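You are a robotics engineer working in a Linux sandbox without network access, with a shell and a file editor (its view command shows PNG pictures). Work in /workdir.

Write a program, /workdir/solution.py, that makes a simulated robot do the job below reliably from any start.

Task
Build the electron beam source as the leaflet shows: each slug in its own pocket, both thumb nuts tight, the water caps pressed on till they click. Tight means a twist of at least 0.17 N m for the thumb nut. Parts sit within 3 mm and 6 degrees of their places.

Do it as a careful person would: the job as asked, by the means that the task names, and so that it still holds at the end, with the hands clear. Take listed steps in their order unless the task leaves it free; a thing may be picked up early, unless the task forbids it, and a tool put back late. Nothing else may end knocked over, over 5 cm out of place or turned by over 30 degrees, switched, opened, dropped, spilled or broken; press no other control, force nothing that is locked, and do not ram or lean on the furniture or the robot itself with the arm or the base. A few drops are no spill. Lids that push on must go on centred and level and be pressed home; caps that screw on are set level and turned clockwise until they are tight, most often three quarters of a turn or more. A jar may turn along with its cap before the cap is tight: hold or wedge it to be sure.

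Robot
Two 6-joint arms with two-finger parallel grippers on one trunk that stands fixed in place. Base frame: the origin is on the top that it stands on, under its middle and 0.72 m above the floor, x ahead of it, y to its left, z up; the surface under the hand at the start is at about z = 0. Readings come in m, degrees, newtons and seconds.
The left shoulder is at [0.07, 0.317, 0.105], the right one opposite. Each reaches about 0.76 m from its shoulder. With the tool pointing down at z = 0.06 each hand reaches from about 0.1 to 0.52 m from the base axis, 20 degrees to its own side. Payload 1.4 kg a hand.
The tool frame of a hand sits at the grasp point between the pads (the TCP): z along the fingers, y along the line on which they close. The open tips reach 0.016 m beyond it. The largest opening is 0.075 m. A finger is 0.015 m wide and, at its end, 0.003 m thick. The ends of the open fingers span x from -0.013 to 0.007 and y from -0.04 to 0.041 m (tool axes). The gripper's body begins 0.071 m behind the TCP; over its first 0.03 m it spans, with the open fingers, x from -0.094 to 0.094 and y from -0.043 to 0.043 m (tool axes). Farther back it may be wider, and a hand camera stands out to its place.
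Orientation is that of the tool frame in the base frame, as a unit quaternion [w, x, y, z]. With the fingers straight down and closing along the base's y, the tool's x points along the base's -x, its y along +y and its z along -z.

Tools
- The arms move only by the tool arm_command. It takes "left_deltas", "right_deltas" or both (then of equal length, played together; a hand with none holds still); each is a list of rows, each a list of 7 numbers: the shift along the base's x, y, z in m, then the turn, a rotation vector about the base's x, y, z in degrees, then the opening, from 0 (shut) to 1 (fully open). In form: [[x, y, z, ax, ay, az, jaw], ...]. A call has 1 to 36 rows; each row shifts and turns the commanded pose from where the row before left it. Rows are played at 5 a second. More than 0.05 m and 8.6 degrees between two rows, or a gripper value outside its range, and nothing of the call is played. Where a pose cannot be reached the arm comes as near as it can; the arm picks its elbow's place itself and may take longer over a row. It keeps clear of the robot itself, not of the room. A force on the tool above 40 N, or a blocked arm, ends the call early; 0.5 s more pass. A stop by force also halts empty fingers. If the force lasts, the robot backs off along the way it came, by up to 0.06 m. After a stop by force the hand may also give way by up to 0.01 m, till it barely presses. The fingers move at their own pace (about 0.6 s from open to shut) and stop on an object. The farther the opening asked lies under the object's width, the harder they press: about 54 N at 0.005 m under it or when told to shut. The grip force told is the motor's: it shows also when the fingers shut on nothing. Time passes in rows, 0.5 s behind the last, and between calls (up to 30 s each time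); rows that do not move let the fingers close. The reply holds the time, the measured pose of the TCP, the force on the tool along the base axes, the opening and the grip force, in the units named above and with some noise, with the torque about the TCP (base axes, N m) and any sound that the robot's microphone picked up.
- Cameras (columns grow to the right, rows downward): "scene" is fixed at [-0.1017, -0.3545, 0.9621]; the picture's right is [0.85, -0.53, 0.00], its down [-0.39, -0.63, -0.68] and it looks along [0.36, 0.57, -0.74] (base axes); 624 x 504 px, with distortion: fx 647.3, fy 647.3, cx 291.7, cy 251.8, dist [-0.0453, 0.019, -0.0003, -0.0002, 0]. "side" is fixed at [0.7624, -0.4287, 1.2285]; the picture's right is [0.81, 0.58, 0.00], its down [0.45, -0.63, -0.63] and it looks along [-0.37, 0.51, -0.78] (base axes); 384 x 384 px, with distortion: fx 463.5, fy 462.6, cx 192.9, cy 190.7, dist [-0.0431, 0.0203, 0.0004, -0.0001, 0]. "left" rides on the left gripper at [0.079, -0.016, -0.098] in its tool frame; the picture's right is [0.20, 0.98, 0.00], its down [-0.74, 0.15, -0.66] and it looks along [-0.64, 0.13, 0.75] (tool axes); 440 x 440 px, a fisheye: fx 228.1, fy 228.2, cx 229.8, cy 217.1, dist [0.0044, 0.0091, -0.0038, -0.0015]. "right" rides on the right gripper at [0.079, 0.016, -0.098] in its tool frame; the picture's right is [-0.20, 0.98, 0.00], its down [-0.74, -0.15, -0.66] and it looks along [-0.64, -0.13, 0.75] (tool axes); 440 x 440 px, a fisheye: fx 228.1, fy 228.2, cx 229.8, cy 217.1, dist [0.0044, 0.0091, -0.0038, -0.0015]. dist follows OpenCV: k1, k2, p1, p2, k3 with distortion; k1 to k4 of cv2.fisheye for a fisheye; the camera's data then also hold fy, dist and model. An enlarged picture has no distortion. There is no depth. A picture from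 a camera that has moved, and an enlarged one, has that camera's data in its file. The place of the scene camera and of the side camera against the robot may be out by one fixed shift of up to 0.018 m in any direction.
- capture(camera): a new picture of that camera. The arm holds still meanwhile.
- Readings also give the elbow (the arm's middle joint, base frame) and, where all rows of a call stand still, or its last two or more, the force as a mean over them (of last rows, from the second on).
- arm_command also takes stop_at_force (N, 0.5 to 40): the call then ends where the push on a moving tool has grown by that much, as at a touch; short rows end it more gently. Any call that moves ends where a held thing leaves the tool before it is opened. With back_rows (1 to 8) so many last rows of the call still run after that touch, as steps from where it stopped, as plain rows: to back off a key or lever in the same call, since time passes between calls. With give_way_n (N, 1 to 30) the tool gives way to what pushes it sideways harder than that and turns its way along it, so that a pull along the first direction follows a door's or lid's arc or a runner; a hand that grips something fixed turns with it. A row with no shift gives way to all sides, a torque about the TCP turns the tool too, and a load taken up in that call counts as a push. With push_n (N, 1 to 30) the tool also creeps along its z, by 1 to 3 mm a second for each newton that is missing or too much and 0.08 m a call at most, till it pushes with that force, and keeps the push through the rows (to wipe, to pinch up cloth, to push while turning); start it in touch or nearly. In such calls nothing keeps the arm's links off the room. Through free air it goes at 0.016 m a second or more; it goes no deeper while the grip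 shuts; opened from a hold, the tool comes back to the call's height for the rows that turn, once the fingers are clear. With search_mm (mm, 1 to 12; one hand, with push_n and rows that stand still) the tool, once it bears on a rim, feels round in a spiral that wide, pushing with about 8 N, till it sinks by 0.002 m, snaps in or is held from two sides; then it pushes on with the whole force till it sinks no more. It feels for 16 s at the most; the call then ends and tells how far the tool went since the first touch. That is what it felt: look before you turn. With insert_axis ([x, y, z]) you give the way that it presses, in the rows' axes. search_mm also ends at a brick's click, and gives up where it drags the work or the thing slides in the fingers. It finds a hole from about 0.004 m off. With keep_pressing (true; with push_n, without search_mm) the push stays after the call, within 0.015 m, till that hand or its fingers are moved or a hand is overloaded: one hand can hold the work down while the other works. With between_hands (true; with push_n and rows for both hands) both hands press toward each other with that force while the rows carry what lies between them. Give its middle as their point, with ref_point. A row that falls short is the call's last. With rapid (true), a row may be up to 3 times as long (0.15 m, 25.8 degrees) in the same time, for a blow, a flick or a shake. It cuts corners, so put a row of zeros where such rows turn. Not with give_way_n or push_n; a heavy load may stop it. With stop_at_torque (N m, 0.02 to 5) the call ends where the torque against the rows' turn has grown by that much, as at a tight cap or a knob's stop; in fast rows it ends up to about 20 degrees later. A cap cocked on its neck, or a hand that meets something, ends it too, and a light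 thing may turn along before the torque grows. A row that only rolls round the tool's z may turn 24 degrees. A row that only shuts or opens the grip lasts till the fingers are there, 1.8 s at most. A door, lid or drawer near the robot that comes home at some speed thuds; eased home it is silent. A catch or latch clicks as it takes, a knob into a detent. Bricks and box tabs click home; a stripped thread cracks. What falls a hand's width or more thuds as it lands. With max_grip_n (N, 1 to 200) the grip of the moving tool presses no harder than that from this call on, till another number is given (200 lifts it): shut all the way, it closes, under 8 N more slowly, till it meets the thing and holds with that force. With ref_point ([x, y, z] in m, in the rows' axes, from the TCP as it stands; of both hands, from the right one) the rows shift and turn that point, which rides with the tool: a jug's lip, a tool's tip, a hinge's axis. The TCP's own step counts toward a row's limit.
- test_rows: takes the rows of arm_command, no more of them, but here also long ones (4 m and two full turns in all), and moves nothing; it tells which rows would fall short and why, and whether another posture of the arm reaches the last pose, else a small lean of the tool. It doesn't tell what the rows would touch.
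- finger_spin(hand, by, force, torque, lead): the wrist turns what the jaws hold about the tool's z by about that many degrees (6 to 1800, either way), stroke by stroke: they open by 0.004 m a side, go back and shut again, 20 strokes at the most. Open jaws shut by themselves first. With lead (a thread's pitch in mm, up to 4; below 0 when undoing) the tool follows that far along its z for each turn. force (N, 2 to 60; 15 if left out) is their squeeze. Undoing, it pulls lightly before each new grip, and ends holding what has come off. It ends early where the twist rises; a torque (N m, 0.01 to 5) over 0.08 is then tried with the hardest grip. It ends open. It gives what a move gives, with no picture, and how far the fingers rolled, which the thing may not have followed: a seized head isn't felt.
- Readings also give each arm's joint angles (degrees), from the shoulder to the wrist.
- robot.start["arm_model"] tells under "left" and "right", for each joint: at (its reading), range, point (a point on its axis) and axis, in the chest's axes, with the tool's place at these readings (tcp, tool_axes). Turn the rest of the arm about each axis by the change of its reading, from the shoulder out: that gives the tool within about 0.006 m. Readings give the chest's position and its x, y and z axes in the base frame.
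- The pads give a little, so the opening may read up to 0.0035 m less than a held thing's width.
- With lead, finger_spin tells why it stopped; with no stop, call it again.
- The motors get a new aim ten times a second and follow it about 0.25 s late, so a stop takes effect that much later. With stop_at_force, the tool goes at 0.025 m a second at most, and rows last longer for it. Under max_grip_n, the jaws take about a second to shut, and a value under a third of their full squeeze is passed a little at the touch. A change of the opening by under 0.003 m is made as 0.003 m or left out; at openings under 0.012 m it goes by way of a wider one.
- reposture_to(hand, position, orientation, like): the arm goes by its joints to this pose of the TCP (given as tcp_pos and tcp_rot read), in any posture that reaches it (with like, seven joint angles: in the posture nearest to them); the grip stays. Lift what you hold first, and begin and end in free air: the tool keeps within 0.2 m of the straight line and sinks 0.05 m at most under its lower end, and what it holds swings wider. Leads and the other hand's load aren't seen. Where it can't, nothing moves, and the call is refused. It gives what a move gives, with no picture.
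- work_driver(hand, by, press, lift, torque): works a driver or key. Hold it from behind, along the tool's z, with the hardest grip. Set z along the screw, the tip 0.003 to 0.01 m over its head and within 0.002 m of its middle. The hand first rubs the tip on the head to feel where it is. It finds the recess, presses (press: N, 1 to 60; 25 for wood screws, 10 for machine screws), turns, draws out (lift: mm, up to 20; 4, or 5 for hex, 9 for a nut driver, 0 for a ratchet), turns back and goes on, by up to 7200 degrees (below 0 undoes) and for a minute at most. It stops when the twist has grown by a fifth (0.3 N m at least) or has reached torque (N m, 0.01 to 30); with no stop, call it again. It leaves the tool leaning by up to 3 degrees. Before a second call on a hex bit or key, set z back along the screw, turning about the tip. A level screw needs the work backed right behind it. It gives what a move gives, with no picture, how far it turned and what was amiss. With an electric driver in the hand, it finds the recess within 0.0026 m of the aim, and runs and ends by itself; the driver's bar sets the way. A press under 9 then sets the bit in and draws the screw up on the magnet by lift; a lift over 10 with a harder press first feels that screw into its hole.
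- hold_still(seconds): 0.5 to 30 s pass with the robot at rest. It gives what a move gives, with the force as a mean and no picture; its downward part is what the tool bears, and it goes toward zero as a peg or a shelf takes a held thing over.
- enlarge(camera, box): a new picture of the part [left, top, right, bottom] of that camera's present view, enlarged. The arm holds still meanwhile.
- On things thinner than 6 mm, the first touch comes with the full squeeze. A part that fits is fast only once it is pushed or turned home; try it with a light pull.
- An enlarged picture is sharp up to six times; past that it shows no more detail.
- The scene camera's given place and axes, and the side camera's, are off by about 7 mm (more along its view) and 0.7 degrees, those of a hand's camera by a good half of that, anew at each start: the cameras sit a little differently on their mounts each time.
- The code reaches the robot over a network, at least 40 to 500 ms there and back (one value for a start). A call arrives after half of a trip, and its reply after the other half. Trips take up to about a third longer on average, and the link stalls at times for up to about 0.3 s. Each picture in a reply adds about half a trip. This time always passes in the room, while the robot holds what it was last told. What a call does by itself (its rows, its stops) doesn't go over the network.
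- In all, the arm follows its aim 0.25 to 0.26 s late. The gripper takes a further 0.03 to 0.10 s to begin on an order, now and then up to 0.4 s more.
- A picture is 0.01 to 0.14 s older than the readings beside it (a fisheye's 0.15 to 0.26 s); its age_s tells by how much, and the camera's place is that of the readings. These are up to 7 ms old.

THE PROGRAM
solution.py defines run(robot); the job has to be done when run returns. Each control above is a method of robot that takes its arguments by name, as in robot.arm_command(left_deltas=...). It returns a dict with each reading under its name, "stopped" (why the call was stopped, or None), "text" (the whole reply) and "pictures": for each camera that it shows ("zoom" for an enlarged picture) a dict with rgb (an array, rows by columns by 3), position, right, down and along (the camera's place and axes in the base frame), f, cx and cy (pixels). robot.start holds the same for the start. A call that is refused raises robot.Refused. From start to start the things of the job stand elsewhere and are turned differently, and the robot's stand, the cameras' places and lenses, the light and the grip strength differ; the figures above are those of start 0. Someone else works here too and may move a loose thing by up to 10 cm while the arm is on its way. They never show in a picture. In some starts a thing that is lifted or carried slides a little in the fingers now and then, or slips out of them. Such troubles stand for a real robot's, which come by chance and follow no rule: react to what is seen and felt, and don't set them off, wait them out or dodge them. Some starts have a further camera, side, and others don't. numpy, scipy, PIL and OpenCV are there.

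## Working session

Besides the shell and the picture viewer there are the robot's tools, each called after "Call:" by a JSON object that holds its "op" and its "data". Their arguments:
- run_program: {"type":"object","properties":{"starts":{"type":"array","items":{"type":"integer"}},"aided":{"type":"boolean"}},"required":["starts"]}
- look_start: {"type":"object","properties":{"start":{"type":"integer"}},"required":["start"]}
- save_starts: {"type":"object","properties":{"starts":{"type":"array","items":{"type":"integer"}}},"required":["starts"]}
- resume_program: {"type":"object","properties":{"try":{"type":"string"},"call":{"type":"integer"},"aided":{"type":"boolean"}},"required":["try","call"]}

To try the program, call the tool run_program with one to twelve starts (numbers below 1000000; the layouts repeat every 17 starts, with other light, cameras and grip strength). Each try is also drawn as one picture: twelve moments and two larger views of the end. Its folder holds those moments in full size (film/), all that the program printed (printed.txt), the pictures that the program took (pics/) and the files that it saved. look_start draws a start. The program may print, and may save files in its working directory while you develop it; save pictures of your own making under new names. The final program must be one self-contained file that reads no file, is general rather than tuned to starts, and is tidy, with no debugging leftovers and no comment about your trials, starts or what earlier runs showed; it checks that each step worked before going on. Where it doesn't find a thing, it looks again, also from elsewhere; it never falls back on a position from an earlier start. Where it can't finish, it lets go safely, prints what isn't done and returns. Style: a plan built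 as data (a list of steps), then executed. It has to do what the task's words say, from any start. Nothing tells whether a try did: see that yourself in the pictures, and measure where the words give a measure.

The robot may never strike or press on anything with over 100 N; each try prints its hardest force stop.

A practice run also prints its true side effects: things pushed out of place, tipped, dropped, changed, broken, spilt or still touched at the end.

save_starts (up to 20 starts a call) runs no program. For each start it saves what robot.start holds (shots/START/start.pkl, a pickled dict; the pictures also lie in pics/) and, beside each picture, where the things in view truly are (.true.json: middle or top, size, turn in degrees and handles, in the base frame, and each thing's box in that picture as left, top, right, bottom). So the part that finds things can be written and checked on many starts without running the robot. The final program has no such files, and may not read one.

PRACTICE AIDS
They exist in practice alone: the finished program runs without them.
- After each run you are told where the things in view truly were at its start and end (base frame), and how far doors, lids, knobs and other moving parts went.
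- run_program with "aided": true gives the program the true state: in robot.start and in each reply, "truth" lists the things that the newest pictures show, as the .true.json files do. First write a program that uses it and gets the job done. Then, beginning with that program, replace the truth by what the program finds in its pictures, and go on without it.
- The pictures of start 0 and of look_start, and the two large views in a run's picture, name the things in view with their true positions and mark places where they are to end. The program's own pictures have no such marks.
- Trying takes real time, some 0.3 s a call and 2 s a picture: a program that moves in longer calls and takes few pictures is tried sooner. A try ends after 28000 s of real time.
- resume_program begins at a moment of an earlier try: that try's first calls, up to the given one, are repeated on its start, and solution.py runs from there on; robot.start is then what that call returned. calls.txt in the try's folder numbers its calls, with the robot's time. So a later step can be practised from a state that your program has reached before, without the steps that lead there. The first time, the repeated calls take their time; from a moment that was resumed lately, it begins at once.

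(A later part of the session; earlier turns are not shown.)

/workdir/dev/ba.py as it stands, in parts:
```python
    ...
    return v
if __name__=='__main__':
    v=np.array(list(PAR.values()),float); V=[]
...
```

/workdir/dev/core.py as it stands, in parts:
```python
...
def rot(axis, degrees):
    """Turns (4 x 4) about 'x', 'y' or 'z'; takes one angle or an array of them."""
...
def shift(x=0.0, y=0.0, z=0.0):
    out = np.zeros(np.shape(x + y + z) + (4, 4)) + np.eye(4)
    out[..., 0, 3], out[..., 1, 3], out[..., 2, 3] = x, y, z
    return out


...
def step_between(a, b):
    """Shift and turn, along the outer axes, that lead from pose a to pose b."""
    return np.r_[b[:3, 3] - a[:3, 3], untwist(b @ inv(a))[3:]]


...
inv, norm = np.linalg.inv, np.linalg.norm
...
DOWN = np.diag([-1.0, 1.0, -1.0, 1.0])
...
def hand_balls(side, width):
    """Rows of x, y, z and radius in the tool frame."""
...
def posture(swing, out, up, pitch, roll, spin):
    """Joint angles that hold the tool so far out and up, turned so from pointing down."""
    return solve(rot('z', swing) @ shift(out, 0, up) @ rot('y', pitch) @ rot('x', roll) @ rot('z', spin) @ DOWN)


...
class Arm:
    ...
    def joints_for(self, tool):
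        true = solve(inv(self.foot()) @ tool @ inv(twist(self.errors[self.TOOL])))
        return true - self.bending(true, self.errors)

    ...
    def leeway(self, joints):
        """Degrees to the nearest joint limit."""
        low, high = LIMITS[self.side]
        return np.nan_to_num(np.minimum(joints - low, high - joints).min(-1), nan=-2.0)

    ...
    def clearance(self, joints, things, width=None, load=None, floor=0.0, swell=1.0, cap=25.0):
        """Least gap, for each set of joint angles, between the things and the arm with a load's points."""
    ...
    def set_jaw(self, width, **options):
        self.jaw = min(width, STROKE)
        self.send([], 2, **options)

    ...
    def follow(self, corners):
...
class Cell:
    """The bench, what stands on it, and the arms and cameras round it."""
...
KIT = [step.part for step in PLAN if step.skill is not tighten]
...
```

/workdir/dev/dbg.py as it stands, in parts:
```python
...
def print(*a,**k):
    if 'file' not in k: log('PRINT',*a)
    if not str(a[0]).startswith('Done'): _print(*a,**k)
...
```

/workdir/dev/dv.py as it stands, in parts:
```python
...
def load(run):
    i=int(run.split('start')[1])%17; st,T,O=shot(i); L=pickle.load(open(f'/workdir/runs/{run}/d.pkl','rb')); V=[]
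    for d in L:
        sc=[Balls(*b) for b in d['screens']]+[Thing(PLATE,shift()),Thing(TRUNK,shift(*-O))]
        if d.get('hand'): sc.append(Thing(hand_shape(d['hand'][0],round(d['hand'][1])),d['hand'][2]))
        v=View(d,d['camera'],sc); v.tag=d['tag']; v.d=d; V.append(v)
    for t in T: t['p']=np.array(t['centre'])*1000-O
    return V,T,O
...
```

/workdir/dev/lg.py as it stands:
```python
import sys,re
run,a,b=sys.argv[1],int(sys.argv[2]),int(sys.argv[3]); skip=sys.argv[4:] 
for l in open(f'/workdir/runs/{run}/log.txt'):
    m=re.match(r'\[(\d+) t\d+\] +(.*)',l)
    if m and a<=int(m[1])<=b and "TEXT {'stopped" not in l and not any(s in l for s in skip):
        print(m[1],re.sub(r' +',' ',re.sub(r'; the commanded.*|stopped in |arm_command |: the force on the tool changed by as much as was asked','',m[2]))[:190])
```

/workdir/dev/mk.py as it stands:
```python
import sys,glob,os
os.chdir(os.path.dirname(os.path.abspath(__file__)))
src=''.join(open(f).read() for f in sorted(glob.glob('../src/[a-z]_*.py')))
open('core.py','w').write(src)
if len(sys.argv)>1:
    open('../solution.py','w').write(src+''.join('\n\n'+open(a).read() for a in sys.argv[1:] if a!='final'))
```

```bash
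cd /workdir/dev; grep -h "LEG nut\|STATE 16" ../runs/036_start66/log.txt | sed 's/  */ /g' | cut -c1-175 | head -22; for r in 033_start32 035_start66 027_start15; do echo $r; grep -h "LEG nut.*from \[-20" ../runs/$r/log.txt | sed 's/  */ /g'| cut -c1-175; done; n=$(grep "STATE 16" ../runs/036_start66/log.txt | awk '{print $NF}'); python lg.py 036_start66 $n $((n+32)) "fit look_at_plate" STATE | cut -c1-170; echo; grep -h "EMITTER\|PRINT" ../runs/036_start64/log.txt | head -32 | sed 's/  */ /g'| cut -c1-140
```

```text
[245 t398] LEG nut right cost 16 hold 0 from [ 4.2 -325.6 0. ] to [-93. 26. 50.1] j [ 0. 19. 106. 55. 0. 4.] [ 54. 30. 79. 72. -0. -84.]
[268 t431] LEG nut right cost 17 hold 0 from [ 58.9 -315.8 -0.1] to [-93. 26. 50.1] j [ -0. 30. 90. 60. 0. -12.] [ 54. 30. 79. 72. -0. -84.]
[289 t459] LEG nut right cost 53 hold 30 from [-202.4 -333.2 0. ] to [ 20. -370. 0.] j [-41. 2. 142. 65. 12. -21.] [ 16. 15. 124. 43. -30. 90.]
[293 t477] LEG nut right cost 67 hold 20 from [-202.4 -333.2 0. ] to [-250. -100. 0.] j [-38. -10. 145. 63. 9. -25.] [ 61. 15. 119. 61. 14. -43.]
[299 t494] LEG nut right cost 86 hold 38 from [-207.9 -332.1 0. ] to [ -25. -175. 0.] j [-32. 14. 136. 69. 9. -12.] [ 1. 12. 133. 35. 38. -91.]
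[306 t514] LEG nut right cost 98 hold 38 from [-208. -332.9 -0. ] to [ -25. -175. 0.] j [-31. 14. 135. 69. 8. -11.] [ 1. 12. 133. 35. 38. -91.]
[313 t534] LEG nut right cost 97 hold 30 from [-207.7 -333.1 -0. ] to [ 20. -370. 0.] j [-36. 4. 140. 66. 9. -17.] [ 16. 15. 124. 43. -30. 90.]
[316 t549] LEG nut right cost 103 hold 38 from [-207.7 -333.1 -0. ] to [ -25. -175. 0.] j [-37. 13. 137. 69. 11. -15.] [ 1. 12. 133. 35. 38. -91.]
[323 t569] LEG nut right cost 118 hold 30 from [-208.1 -333.4 -0. ] to [ 20. -370. 0.] j [-38. 3. 141. 66. 10. -18.] [ 16. 15. 124. 43. -30. 90.]
[326 t584] LEG nut right cost 135 hold 38 from [-208.1 -333.4 -0. ] to [ -25. -175. 0.] j [-30. 15. 134. 70. 8. -11.] [ 1. 12. 133. 35. 38. -91.]
[329 t598] LEG nut right cost 142 hold 30 from [-208.1 -333.4 -0. ] to [ 20. -370. 0.] j [-38. 3. 141. 66. 10. -18.] [ 16. 15. 124. 43. -30. 90.]
[332 t612] LEG nut right cost 143 hold 142 from [ 132.8 -318.3 12.9] to [ -25. -181.5 15.4] j [ 1. 15. 118. 9. 0. 1.] [ 1. 12. 133. 37. 38. -90.]
[355 t657] LEG nut right cost 80 hold 79 from [ -27.4 -183.9 12.6] to [ -25. -168.5 12.6] j [ 40. 23. 102. 63. -8. 49.] [ 15. 6. 125. 48. 10. -105.]
[381 t707] LEG nut right cost 67 hold 52 from [ -23. -168.2 12.5] to [-205. 80. 1.7] j [ 1. 12. 132. 36. 38. -90.] [ 78. 13. 121. 9. -2. -2.]
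[406 t753] LEG nut left cost 16 hold 0 from [-203.8 84.7 0.2] to [-93. 26. 50.1] j [-62. 2. 127. 54. -2. -2.] [-49. 22. 91. 70. -1. 3.]
[541 t968] STATE 16 541
[541 t968] LEG nut right cost 158 hold 38 from [-208.1 -333.4 -0. ] to [ -25. -175. 0.] j [-30. 15. 134. 70. 8. -11.] [ 1. 12. 133. 35. 38. -91.]
[550 t987] LEG nut right cost 176 hold 38 from [-208.7 -332.9 -0.1] to [ -25. -175. 0.] j [-30. 15. 135. 70. 8. -11.] [ 1. 12. 133. 35. 38. -91.]
[558 t1000] LEG nut right cost 179 hold 38 from [-208.5 -333.1 -0.1] to [ -25. -175. 0.] j [-39. 13. 137. 69. 11. -15.] [ 1. 12. 133. 35. 38. -91.]
[562 t1008] LEG nut right cost 197 hold 38 from [-208.5 -333.1 -0.1] to [ -25. -175. 0.] j [-39. 13. 137. 69. 11. -15.] [ 1. 12. 133. 35. 38. -91.]
[565 t1013] LEG nut right cost 205 hold 30 from [-208.5 -333.1 -0.1] to [ 20. -370. 0.] j [-37. 4. 140. 66. 10. -18.] [ 16. 15. 124. 43. -30. 90.]
[568 t1019] LEG nut right cost 214 hold 38 from [-208.5 -333.1 -0.1] to [ -25. -175. 0.] j [-29. 15. 134. 70. 8. -11.] [ 1. 12. 133. 35. 38. -91.]
033_start32
[800 t1308] LEG nut right cost 57 hold 20 from [-202.5 -333.7 0. ] to [-205. -115. 0.] j [-43. -12. 147. 63. 11. -29.] [ 48. 14. 121. 60. 15. -45.]
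[805 t1324] LEG nut right cost 58 hold 30 from [-202.5 -333.7 0. ] to [ 20. -370. 0.] j [-29. 6. 138. 67. 8. -13.] [ 16. 14. 125. 43. -30. 90.]
035_start66
[914 t1308] LEG nut right cost 60 hold 30 from [-202.5 -333.3 0. ] to [ 20. -370. 0.] j [-39. 3. 141. 65. 12. -19.] [ 16. 15. 124. 43. -29. 90.]
027_start15
[650 t884] LEG nut right cost 52 hold 30 from [-202.3 -332.8 0. ] to [ 20. -370. 0.] j [-42. 2. 142. 65. 13. -21.] [ 16. 14. 125. 43. -29. 90.]
[655 t898] LEG nut right cost 58 hold 30 from [-202.3 -332.8 0. ] to [ 20. -370. 0.] j [-42. 2. 142. 65. 13. -21.] [ 16. 14. 125. 43. -30. 90.]
541 fit locate NUT 0.91 w0.89 sh0.96 e106 [-0.1 -0.1 0. 0.2 0.1 0. ] at [-93.1 25.9 44. ]
541 LOCATE nut True [-0.1 -0.1 0. 0.2 0.1 0. ]
541 LEG nut right cost 158 hold 38 from [-208.1 -333.4 -0. ] to [ -25. -175. 0.] j [-30. 15. 134. 70. 8. -11.] [ 1. 12. 133. 35. 38. -91.]
544 fit confirm NUT 0.93 w0.93 sh1.00 e116 [ 0.3 1.4 0.2 0.1 -0.4 7.5] at [-207.8 -332. 0.2]
545 TEXT {} right hand out of reach, approached as far as the arm can: row 2 (row 2: the arm would meet the robot's body; short by 0.008 m and 0.0 degrees)
547 fit confirm NUT 0.87 w0.85 sh1.00 e106 [-0.8 0.5 -0. 0. 0.1 -1.1] at [-208.9 -332.8 -0.1]
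547 PRINT Trouble: the nut does not show well from over it
550 LEG nut right cost 176 hold 38 from [-208.7 -332.9 -0.1] to [ -25. -175. 0.] j [-30. 15. 135. 70. 8. -11.] [ 1. 12. 133. 35. 38. -91.]
552 fit confirm NUT 0.93 w0.92 sh1.00 e113 [ 1. 0.3 0.1 0. -0.4 5.9] at [-207.7 -332.6 0. ]
553 TEXT {} right hand out of reach, approached as far as the arm can: row 1 (row 1: the arm would meet the robot's body; short by 0.005 m and 0.0 degrees)
555 fit confirm NUT 0.87 w0.86 sh1.00 e104 [ 0.1 -0. -0. 0.1 0. 1.9] at [-208.6 -333. -0.1]
555 PRINT Trouble: the nut does not show well from over it
558 LEG nut right cost 179 hold 38 from [-208.5 -333.1 -0.1] to [ -25. -175. 0.] j [-39. 13. 137. 69. 11. -15.] [ 1. 12. 133. 35. 38. -91.]
559 TEXT {} right hand out of reach, approached as far as the arm can: row 9 (row 9: the arm would meet the robot's body; short by 0.007 m and 5.0 degrees)
559 PRINT Trouble: the right arm did not get there: row 9 (row 9: the arm would meet the robot's body; short by 0.007 m and 5.0 degrees)
562 TEXT {} right hand out of reach, approached as far as the arm can: row 1 (row 1: the arm would meet the robot's body; short by 0.006 m and 0.0 degrees)
562 LEG nut right cost 197 hold 38 from [-208.5 -333.1 -0.1] to [ -25. -175. 0.] j [-39. 13. 137. 69. 11. -15.] [ 1. 12. 133. 35. 38. -91.]
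563 TEXT {} right hand out of reach, approached as far as the arm can: row 3 (row 3: the arm would meet the robot's body; short by 0.004 m and 3.0 degrees)
563 PRINT Trouble: the right arm did not get there: row 3 (row 3: the arm would meet the robot's body; short by 0.004 m and 3.0 degrees)
565 TEXT {} right hand out of reach, approached as far as the arm can: row 1 (row 1: the arm would meet the robot's body; short by 0.007 m and 0.0 degrees)
565 LEG nut right cost 205 hold 30 from [-208.5 -333.1 -0.1] to [ 20. -370. 0.] j [-37. 4. 140. 66. 10. -18.] [ 16. 15. 124. 43. -30. 90.]
566 TEXT {} right hand out of reach, approached as far as the arm can: row 3 (row 3: the arm would meet the robot's body; short by 0.006 m and 2.0 degrees)
566 PRINT Trouble: the right arm did not get there: row 3 (row 3: the arm would meet the robot's body; short by 0.006 m and 2.0 degrees)
568 TEXT {} right hand out of reach, approached as far as the arm can: row 1 (row 1: the arm would meet the robot's body; short by 0.006 m and 0.0 degrees)
568 LEG nut right cost 214 hold 38 from [-208.5 -333.1 -0.1] to [ -25. -175. 0.] j [-29. 15. 134. 70. 8. -11.] [ 1. 12. 133. 35. 38. -91.]
569 TEXT {} right hand out of reach, approached as far as the arm can: row 3 (row 3: the arm would meet the robot's body; short by 0.003 m and 4.0 degrees)
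569 PRINT Trouble: the right arm did not get there: row 3 (row 3: the arm would meet the robot's body; short by 0.003 m and 4.0 degrees)
571 TEXT {} right hand out of reach, approached as far as the arm can: row 1 (row 1: the arm would meet the robot's body; short by 0.007 m and 0.0 degrees)
571 LEG nut right cost 218 hold 30 from [-208.5 -333.1 -0.1] to [ 20. -370. 0.] j [-47. 0. 144. 65. 12. -23.] [ 16. 15. 124. 43. -30. 90.]
572 TEXT {} right hand out of reach, approached as far as the arm can: row 10 (row 10: the arm would meet the robot's body; short by 0.009 m and 3.0 degrees)
572 PRINT Trouble: the right arm did not get there: row 10 (row 10: the arm would meet the robot's body; short by 0.009 m and 3.0 degrees)

[36 t96] fit detect EMITTER 0.89 w0.83 sh1.00 e197 [ 0. 0.1 -0.1 -0.2 -0.1 0.2] at [ -5.1 -328.5 -0.1]
[66 t138] PRINT missing {} leaflet [229.2 -9.8 0. 0. 0. 2.5]
[133 t255] fit confirm EMITTER 0.02 w0.01 sh1.00 e-241 [ 2.1 -3.6 0.4 -0. -0.1 5.2] at [ -2.9 -332.1 0.4]
[133 t255] fit confirm EMITTER 0.02 w0.02 sh1.00 e-241 [ 3.3 -2. -1.1 0.3 0.1 -3.9] at [ -1.7 -330.4 -1.1]
[136 t263] fit confirm EMITTER 0.04 w0.04 sh1.00 e-193 [-0.5 5.6 -0.7 0.3 0.3 -1.5] at [ -5.6 -322.9 -0.7]
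[136 t263] fit confirm EMITTER 0.06 w0.03 sh1.00 e-182 [ 6.5 2.3 4.5 -0.4 -0.8 -5.1] at [ 1.5 -326.2 4.5]
[136 t263] PRINT Trouble: the emitter is not where it was
[140 t265] fit detect EMITTER 0.71 w0.69 sh0.65 e68 [ 1.3 0.3 -0.8 -0.7 4.7 0.2] at [ 207.9 -212.8 -0.5]
[141 t265] fit detect EMITTER 0.74 w0.71 sh0.65 e76 [ 0.7 0.1 -0.7 -0.8 4.6 0.1] at [ 208.5 -212.7 -0.7]
[143 t275] fit tell_ends EMITTER 0.24 w0.09 sh1.00 e-123 [-1.2 7.2 4.3 0.1 -0. -6. ] at [ 207.3 -205.5 4.3]
[143 t275] fit tell_ends EMITTER 0.28 w0.11 sh1.00 e-89 [-1.2 7.2 4.4 0.1 0. -6. ] at [ 207.3 -205.5 18.3]
[144 t275] fit confirm EMITTER 0.22 w0.07 sh1.00 e-133 [-0.4 7.2 3.6 0.2 -0.5 -6. ] at [ 208. -205.5 3.6]
[144 t275] fit confirm EMITTER 0.17 w0.08 sh1.00 e-154 [ 8.6 11. 5.3 0.6 -1.1 0.1] at [ 217. -201.7 5.3]
[146 t282] fit confirm EMITTER 0.18 w0.05 sh1.00 e-162 [ 1.4 -0.7 0.3 0. -0.1 -6.3] at [ 209.9 -213.3 0.3]
[146 t282] fit confirm EMITTER 0.18 w0.05 sh1.00 e-162 [ 1.3 -0.4 0.5 0. -0.1 -6.3] at [ 209.8 -213.1 0.5]
[146 t282] PRINT Trouble: the emitter is not where it was
[159 t306] fit detect EMITTER 0.95 w0.87 sh0.62 e141 [ 0.2 0.2 -0.1 -0.1 0. -0.3] at [ 257.1 -309.6 10.8]
[162 t314] fit tell_ends EMITTER 0.01 w0.00 sh1.00 e-214 [-1.7 -3.7 -0.4 -0. -0.1 0.3] at [ 255.4 -313.2 10.5]
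[162 t314] fit tell_ends EMITTER 0.01 w0.00 sh1.00 e-247 [-2.3 2.5 -0. 0. -0. 2.6] at [ 260.6 -294.4 10.8]
[163 t314] fit confirm EMITTER 0.01 w0.01 sh1.00 e-212 [-1.3 -2.4 0.2 -0. -0. -2.2] at [ 255.8 -311.9 11.1]
[163 t314] fit confirm EMITTER 0.01 w0.00 sh1.00 e-213 [ 3.5 3.4 1.6 0. -0.3 0.2] at [ 260.6 -306.2 12.5]
[165 t320] fit confirm EMITTER 0.01 w0.01 sh1.00 e-210 [ 5.1 -2.7 2. -0.1 -0.4 -0.8] at [ 262.2 -312.2 12.9]
[165 t320] fit confirm EMITTER 0.01 w0.00 sh1.00 e-211 [ 1.4 -5.6 1. -0.3 -0.2 -6.4] at [ 258.5 -315.2 11.8]
[165 t320] PRINT Trouble: the emitter is not where it was
[181 t346] fit detect EMITTER 0.68 w0.21 sh1.00 e100 [ 0.1 -0.7 0. 0. 1.3 0.1] at [-418.5 -239.2 10.9]
[186 t358] fit detect EMITTER 0.32 w0.13 sh0.92 e-83 [-1.7 -3.9 0.6 -0.7 -1. -0.5] at [ 68.4 -44.8 52.6]
[196 t383] fit detect EMITTER 0.44 w0.29 sh1.00 e-28 [ 0.1 -1.7 -0.4 0. -1.2 0.1] at [-113.4 65.8 11.6]
[197 t383] fit detect EMITTER 0.42 w0.22 sh1.00 e-38 [-0.3 -0.6 0.2 -0.3 1.9 -0.1] at [-113.9 66.8 12.5]
[213 t431] fit detect EMITTER 0.80 w0.75 sh1.00 e151 [ 0.2 -0.4 -0.1 -0.9 0.3 0.1] at [ -35. -397.9 -0.1]
[215 t439] fit tell_ends EMITTER 0.94 w0.86 sh1.00 e206 [-1.2 -0.6 -0. -3.2 0.7 -0.2] at [ -36.1 -398.5 -0. ]
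[215 t439] fit tell_ends EMITTER 0.93 w0.83 sh1.00 e174 [-1. 0.1 -0.1 -3.2 0.8 -0.2] at [ -36. -397.7 13.8]
[216 t439] fit confirm EMITTER 0.93 w0.87 sh1.00 e200 [ 0. 0. -0.1 -2.8 0.5 -0. ] at [ -36.1 -398.4 -0.1]
```

```bash
cd /workdir/dev; grep -l test_rows *.py; cat > x15.py <<'E'
def run(robot):
    cell=Cell(robot,KIT); cell.stand=shift(); arm=cell.arms[1]; rng=np.random.default_rng(1); out=[]
    arm.follow([arm.joints,posture(-10,260,130,10,0,0)])
    t0=time.time()
    for w in (55,25):
        arm.set_jaw(w); n=0
        while n<700:
            a,r,z=rng.uniform(-70,70),rng.uniform(62,135),rng.choice([18,18,45,75,110])+rng.uniform(-3,3)
            T=arm.root@rot('z',a)@shift(r,0,z-11)@rot('z',rng.uniform(-115,115))@rot('y',rng.choice([-20,-10,0,10,20,30,38,45]))@DOWN@shift(z=-11)
            j=arm.joints_for(T)
            if arm.leeway(j)<2: continue
            c=arm.clearance(j[None],[],w,floor=-100,cap=40)[0]
            if not -18<c<25: continue
            o=np.r_[np.cos(np.radians(j[0])),np.sin(np.radians(j[0])),0]
            P=[arm.reading,shift(*(70*o+[0,0,15]))@T,T]
            rows=[[*map(float,s[:3]/1000),*map(float,s[3:]),w/75] for s in (step_between(p,q) for p,q in zip(P,P[1:]))]
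            rep=robot.test_rows(right_deltas=rows); n+=1
            if n<5 and w==55: print(round(c),rep['text'][:400])
            out.append((w,j,T,c,rep['text']))
    pickle.dump(out,open('guard.pkl','wb')); print(time.time()-t0)
E
python mk.py dbg.py x15.py
```

```text
x9.py
```

Call:
{"op": "run_program", "data": {"starts": [66], "aided": true}}

```text
start 66: the program ran to its end; ended at 76 s after 1403 calls; force stops 0; side effects: none; picture: runs/037_start66/film.png
truly, at the start (base frame, m): crucible liner middle [0.509, 0.411, 0.009], turned 78.0 degrees; copper slug middle [0.058, 0.099, 0.012], turned 33.0 degrees; crucible liner middle [0.176, -0.05, 0.009], turned -87.0 degrees; alumina slug middle [0.381, 0.344, 0.012], turned -77.0 degrees; crucible liner middle [0.277, 0.341, 0.009], turned 109.0 degrees; nitride slug middle [0.133, 0.403, 0.012], turned -151.0 degrees; crucible liner middle [0.487, 0.114, 0.009], turned -107.0 degrees; chromia slug middle [0.439, 0.334, 0.012], turned 110.0 degrees; divider cross middle [0.352, 0.176, 0.026], turned -55.0 degrees; pole piece middle [0.455, -0.155, 0.038], turned -90.0 degrees; pole piece middle [0.455, -0.225, 0.038], turned 90.0 degrees; ceramic insulator middle [0.506, -0.298, 0.009], turned 122.0 degrees; ceramic insulator middle [0.183, -0.225, 0.009], turned -136.0 degrees; emitter block middle [0.372, -0.363, 0.007], turned 177.0 degrees; thumb nut middle [0.349, -0.3, 0.007], turned -64.0 degrees; thumb nut middle [0.142, -0.308, 0.007], turned -13.0 degrees
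truly, at the end (base frame, m): crucible liner middle [0.509, 0.411, 0.009], turned 78.0 degrees; copper slug middle [0.058, 0.099, 0.012], turned 33.0 degrees; crucible liner middle [0.176, -0.05, 0.009], turned -87.0 degrees; alumina slug middle [0.381, 0.344, 0.012], turned -77.0 degrees; crucible liner middle [0.277, 0.341, 0.009], turned 109.0 degrees; nitride slug middle [0.133, 0.403, 0.012], turned -151.0 degrees; crucible liner middle [0.487, 0.114, 0.009], turned -107.0 degrees; chromia slug middle [0.439, 0.334, 0.012], turned 110.0 degrees; divider cross middle [0.352, 0.176, 0.026], turned -55.0 degrees; pole piece middle [0.455, -0.155, 0.038], turned -90.0 degrees; pole piece middle [0.455, -0.225, 0.038], turned 90.0 degrees; ceramic insulator middle [0.506, -0.298, 0.009], turned 122.0 degrees; ceramic insulator middle [0.183, -0.225, 0.009], turned -136.0 degrees; emitter block middle [0.372, -0.363, 0.007], turned 177.0 degrees; thumb nut middle [0.349, -0.3, 0.007], turned -64.0 degrees; thumb nut middle [0.142, -0.308, 0.007], turned -13.0 degrees
19 every row is in reach
-13 right hand would fall short: row 2 (row 2: the arm would meet the robot's body; short by 0.012 m and 0.0 degrees; no clear posture reaches the last pose from here; it does with the tool turned by [7.0, 13.0, 3.0] degrees about the base axes)
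9 every row is in reach
2 every row is in reach
114.56800723075867
```

```bash
cd /workdir/dev; cp ../runs/037_start66/guard.pkl .; cat > t45.py <<'E'
from dv import *
import re
D=pickle.load(open('guard.pkl','rb'))
W=np.array([d[0] for d in D]);J=np.array([d[1] for d in D]);T=np.array([shift(-60,300)@d[2] for d in D]);C=np.array([d[3] for d in D])
B=np.array(['meet' in d[4] for d in D]); S=np.array([float((re.findall(r'short by (\S+) m',d[4]) or [0])[-1])*1000 for d in D])
if __name__=='__main__':
    print(Counter(re.sub(r'[-\d.]+','',d[4])[:75] for d in D),Counter('row 1' in d[4] for d in D))
    z=(T@shift(z=11))[:,2,3]+11
    for w in (55,25):
        for h in (18,45,75,110):
            m=(W==w)&(abs(z-h)<5); print(w,h,' '.join(f'{lo}:{B[m&(C>=lo)&(C<lo+4)].sum()}/{(m&(C>=lo)&(C<lo+4)).sum()}' for lo in range(-18,25,4)))
E
python t45.py
```

```text
Counter({'every row is in reach': 1022, "right hand would fall short: row  (row : the arm would meet the robot's bod": 285, 'right hand would fall short: row  (row : joint  at its end ( is at the shou': 55, 'right hand would fall short: row ,  (row : joint  at its end ( is at the sh': 29, "right hand would fall short: row ,  (row : the arm would meet the robot's b": 9}) Counter({False: 1306, True: 94})
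55 18 -18:26/40 -14:16/31 -10:12/35 -6:5/27 -2:1/38 2:0/30 6:0/25 10:0/17 14:0/15 18:0/17 22:0/6
55 45 -18:10/12 -14:13/19 -10:8/20 -6:6/27 -2:4/19 2:0/16 6:0/11 10:0/10 14:0/7 18:0/4 22:0/9
55 75 -18:7/13 -14:7/11 -10:8/16 -6:8/38 -2:0/23 2:0/12 6:0/13 10:0/13 14:0/13 18:0/7 22:0/3
55 110 -18:3/4 -14:1/4 -10:2/8 -6:0/15 -2:1/12 2:0/14 6:0/11 10:0/14 14:0/8 18:0/10 22:0/3
25 18 -18:34/44 -14:27/46 -10:11/34 -6:4/29 -2:2/29 2:0/32 6:0/19 10:0/22 14:0/18 18:0/12 22:0/8
25 45 -18:14/19 -14:15/18 -10:9/28 -6:4/20 -2:0/16 2:0/15 6:0/19 10:0/16 14:0/11 18:0/7 22:0/5
25 75 -18:6/12 -14:2/10 -10:5/19 -6:10/24 -2:3/23 2:0/17 6:0/9 10:0/13 14:0/10 18:0/5 22:0/3
25 110 -18:4/5 -14:4/7 -10:1/5 -6:1/9 -2:0/7 2:0/11 6:0/9 10:0/11 14:0/6 18:0/10 22:0/8
```

```bash
cd /workdir/dev; cat > t46.py <<'E'
from t45 import *
from scipy.optimize import minimize
ok=np.array(['joint' not in d[4] and 'row 1' not in d[4] for d in D]); W,J,T,B,S,C=W[ok],J[ok],T[ok],B[ok],S[ok],C[ok]
HB=np.array([hand_balls('right',w) for w in W]); P=np.einsum('nij,nkj->nki',T[:,:3,:3],HB[...,:3])+T[:,None,:3,3]; R=HB[0,:,3]
G=np.r_[np.zeros(90),np.ones(9),np.full(6,2),np.full(3,3),np.full(5,4)].astype(int)
Q=np.einsum('nij,nkj->nki',rot('z',-J[:,0])[:,:3,:3],P)
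def box(p,lo,hi): return np.maximum(np.array(lo)-p,p-np.array(hi)).max(-1)
def cyl(p,r,h):
    o=(norm(p[...,:2],axis=-1)-r); u=p[...,2]-h
    return np.where((o>0)&(u>0),np.hypot(o,u),np.maximum(o,u))
names='a b h r hc a2 b2 lo2 h2 g1 g2 g3 g4 a3 b3 h3'.split()
def parts(x):
    a,b,h,r,hc,a2,b2,lo2,h2,g1,g2,g3,g4,a3,b3,h3=x; rr=R+np.array([0,g1,g2,g3,g4])[G]
    return np.stack([box(P,[-a,-b,-99],[a,b,h]),cyl(P,r,hc),box(Q,[-a2,-b2,lo2],[a2,b2,h2]),box(P,[-a3,-b3,-99],[a3,b3,h3])],1)-rr
def loss(x):
    c=parts(x).min((1,2)); return np.logaddexp(0,np.where(B,c,-c)/1.0).sum()+1e-3*((x-x0)**2).sum()
if __name__=='__main__':
  for x0 in ([42,114,61,50,160,58,40,65,145,-3,-3,-3,-3,42,40,60],[42,114,20,45,150,55,45,75,145,-8,-8,-8,-8,45,45,65]):
    x0=np.array(x0,float); x=minimize(loss,x0,method='Powell',options=dict(maxfev=3500,xtol=.1)).x
    p=parts(x); c=p.min((1,2)); print(round(loss(x)),dict(zip(names,x.round().tolist())))
    print(' '.join(f'{lo}:{B[(c>=lo)&(c<lo+2)].sum()}/{((c>=lo)&(c<lo+2)).sum()}' for lo in range(-14,14,2)))
    k=p.reshape(len(p),-1).argmin(1); print(Counter(zip((k//len(R))[c<0].tolist(),G[k%len(R)][c<0].tolist())))
E
time python t46.py
```

```text
532 {'a': 30.0, 'b': 96.0, 'h': 62.0, 'r': 49.0, 'hc': 162.0, 'a2': 61.0, 'b2': 18.0, 'lo2': 96.0, 'h2': 131.0, 'g1': -5.0, 'g2': -5.0, 'g3': -3.0, 'g4': -2.0, 'a3': 49.0, 'b3': 48.0, 'h3': 54.0}
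-14:3/4 -12:10/10 -10:22/23 -8:32/37 -6:45/51 -4:52/69 -2:45/83 0:34/101 2:18/79 4:11/77 6:3/70 8:2/80 10:1/81 12:2/72
Counter({(0, 0): 85, (2, 0): 36, (2, 1): 36, (2, 2): 33, (1, 4): 31, (2, 4): 26, (3, 0): 20, (0, 2): 6, (0, 1): 3, (3, 2): 2, (1, 0): 1})
567 {'a': 31.0, 'b': 96.0, 'h': 62.0, 'r': 50.0, 'hc': 162.0, 'a2': 61.0, 'b2': 16.0, 'lo2': 80.0, 'h2': 138.0, 'g1': -5.0, 'g2': -5.0, 'g3': -8.0, 'g4': -3.0, 'a3': 48.0, 'b3': 43.0, 'h3': 86.0}
-14:4/5 -12:10/10 -10:22/23 -8:37/41 -6:48/58 -4:47/61 -2:37/79 0:32/90 2:22/90 4:12/75 6:4/73 8:4/74 10:1/82 12:0/65
Counter({(0, 0): 91, (2, 2): 36, (2, 0): 35, (1, 4): 30, (2, 1): 29, (2, 4): 23, (3, 0): 14, (3, 2): 8, (0, 2): 6, (0, 1): 3, (3, 1): 2, (3, 4): 1})
real	2m36.893s
user	2m14.143s
sys	0m22.890s
```

```bash
cd /workdir/dev; cat > t47.py <<'E'
from t45 import *
tip=(T@shift(z=11))[:,:3,3]; r=norm(tip[:,:2],axis=1); a=np.degrees(np.arctan2(tip[:,1],tip[:,0])); z=tip[:,2]
ok=np.array(['every' in d[4] for d in D]); pitch=np.degrees(np.arccos(-T[:,2,2].clip(-1,1)))
for h in (7,34,64):
    m=np.flatnonzero((abs(z-h)<5)&(r<(84 if h<10 else 100))&(abs(a)<38)&(B|ok)); m=m[np.argsort(r[m])]
    print(h,' '.join(f"{'OK' if ok[i] else 'x'+str(int(S[i]))}(r{r[i]:.0f} a{a[i]:.0f} p{pitch[i]:.0f} s{J[i,5]:.0f} w{W[i]} c{C[i]:.0f})" for i in m[:42]))
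E
python t47.py; python lg.py 036_start66 289 300 STATE | cut -c1-170
```

```text
7 x6(r64 a17 p45 s-1 w55 c-17) x21(r73 a-35 p38 s-13 w25 c-17) x21(r76 a-20 p45 s-16 w25 c-18) OK(r76 a12 p30 s-22 w25 c-15) OK(r77 a3 p45 s-7 w55 c-8) OK(r77 a7 p45 s-15 w25 c-11) x19(r78 a0 p0 s-32 w25 c-17) OK(r78 a-3 p45 s-1 w25 c-5) x12(r79 a-37 p45 s-11 w25 c-16) x6(r79 a-8 p38 s-0 w55 c-15) OK(r80 a9 p45 s1 w55 c-6) OK(r81 a-30 p45 s8 w55 c-13) OK(r81 a-34 p30 s-8 w25 c-11) OK(r81 a-25 p45 s3 w25 c-8) OK(r82 a1 p20 s-18 w55 c-12) OK(r82 a-25 p45 s-2 w25 c-1) OK(r83 a-11 p45 s-1 w25 c-1) OK(r84 a5 p45 s-6 w25 c6) OK(r84 a38 p45 s-10 w25 c6)
34 x6(r75 a9 p38 s-0 w55 c-13) OK(r78 a10 p38 s-11 w25 c0) x4(r79 a-29 p30 s-4 w25 c-15) x12(r82 a-24 p0 s-29 w25 c-9) OK(r83 a-4 p38 s-13 w25 c4) OK(r83 a17 p38 s-3 w25 c-5) OK(r83 a-17 p20 s-14 w55 c-7) OK(r83 a-0 p20 s-26 w25 c4) OK(r83 a-9 p30 s-13 w55 c-0) x22(r85 a37 p0 s-42 w25 c-17) x16(r85 a17 p20 s-36 w25 c-12) OK(r86 a-29 p45 s-6 w55 c4) x6(r87 a-11 p45 s19 w25 c-8) OK(r88 a-36 p20 s-13 w25 c-7) OK(r88 a13 p30 s-23 w25 c8) OK(r88 a-14 p30 s-9 w55 c1) OK(r89 a21 p38 s-17 w25 c10) x4(r90 a16 p30 s7 w25 c-16) OK(r91 a-25 p20 s-10 w55 c-7) OK(r92 a27 p45 s-22 w25 c7) OK(r93 a-10 p20 s-18 w55 c-2) x6(r93 a-3 p45 s23 w55 c-7) OK(r94 a25 p10 s-24 w55 c-4) x10(r95 a-27 p45 s27 w25 c-16) OK(r97 a-9 p20 s-8 w25 c-8) x15(r97 a13 p38 s30 w25 c-18) x4(r97 a-6 p20 s-40 w25 c-3) OK(r97 a3 p20 s30 w55 c-9) OK(r97 a-28 p38 s10 w25 c-6) x9(r98 a16 p0 s-35 w55 c-3) OK(r98 a7 p45 s8 w25 c-4) OK(r98 a-0 p10 s-17 w25 c-18) OK(r99 a9 p30 s-6 w55 c2) x13(r100 a-16 p20 s19 w25 c-15)
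64 OK(r81 a6 p45 s18 w25 c-13) OK(r82 a-22 p30 s-10 w55 c0) x7(r83 a15 p10 s29 w25 c-1) x17(r84 a-14 p45 s-22 w25 c-16) OK(r85 a2 p10 s-15 w55 c2) OK(r86 a-33 p30 s25 w25 c-0) OK(r89 a-8 p30 s-21 w25 c9) OK(r89 a6 p30 s13 w25 c-15) OK(r89 a8 p30 s1 w55 c-13) x12(r89 a23 p0 s-47 w25 c-16) x7(r90 a-8 p38 s28 w25 c-5) OK(r90 a-33 p30 s-15 w25 c12) x3(r90 a20 p38 s-27 w25 c-1) OK(r91 a2 p30 s-24 w25 c12) x13(r91 a8 p0 s28 w25 c-8) x8(r92 a18 p10 s-34 w25 c-13) x3(r92 a-4 p0 s37 w25 c-6) OK(r93 a33 p45 s20 w25 c-7) OK(r94 a-9 p10 s27 w25 c-1) OK(r95 a1 p30 s-27 w25 c14) x11(r95 a-16 p0 s-10 w55 c-16) x7(r96 a26 p0 s30 w55 c-4) OK(r96 a17 p20 s7 w55 c-16) OK(r97 a7 p30 s-22 w55 c5) OK(r97 a-29 p0 s-29 w55 c4) OK(r98 a7 p0 s52 w25 c-10) OK(r99 a23 p10 s-31 w25 c14) OK(r99 a2 p45 s20 w55 c1) OK(r99 a38 p30 s-4 w55 c-1) x7(r99 a-37 p20 s39 w55 c-10) OK(r100 a-7 p30 s16 w25 c-6) x10(r100 a10 p0 s44 w55 c-11) OK(r100 a17 p10 s40 w25 c4)
289 fit confirm NUT 0.81 w0.81 sh1.00 e130 [-0.1 0.2 -1.7 -0.3 0.4 5.2] at [ 131.2 -318.7 11.3]
289 LEG nut right cost 53 hold 30 from [-202.4 -333.2 0. ] to [ 20. -370. 0.] j [-41. 2. 142. 65. 12. -21.] [ 16. 15. 124. 43. -30. 90.]
290 TEXT {} right hand out of reach, approached as far as the arm can: row 18 (row 18: the arm would meet the robot's body; short by 0.006 m and 2.0 degrees)
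290 PRINT Trouble: the right arm did not get there: row 18 (row 18: the arm would meet the robot's body; short by 0.006 m and 2.0 degrees)
293 TEXT {} right hand out of reach, approached as far as the arm can: row 1 (row 1: the arm would meet the robot's body; short by 0.005 m and 0.0 degrees)
293 LEG nut right cost 67 hold 20 from [-202.4 -333.2 0. ] to [-250. -100. 0.] j [-38. -10. 145. 63. 9. -25.] [ 61. 15. 119. 61. 14. -43.]
295 fit confirm NUT 0.89 w0.85 sh1.00 e106 [-6.2 1.3 0.2 -0.2 0.3 3.6] at [-208.6 -331.9 0.2]
296 TEXT {} right hand out of reach, approached as far as the arm can: row 2 (row 2: the arm would meet the robot's body; short by 0.01 m and 2.0 degrees)
296 PRINT Trouble: the right arm did not get there: row 2 (row 2: the arm would meet the robot's body; short by 0.01 m and 2.0 degrees)
299 TEXT {} right hand out of reach, approached as far as the arm can: row 3 (row 3: the arm would meet the robot's body; short by 0.005 m and 0.0 degrees)
299 LEG nut right cost 86 hold 38 from [-207.9 -332.1 0. ] to [ -25. -175. 0.] j [-32. 14. 136. 69. 9. -12.] [ 1. 12. 133. 35. 38. -91.]
```

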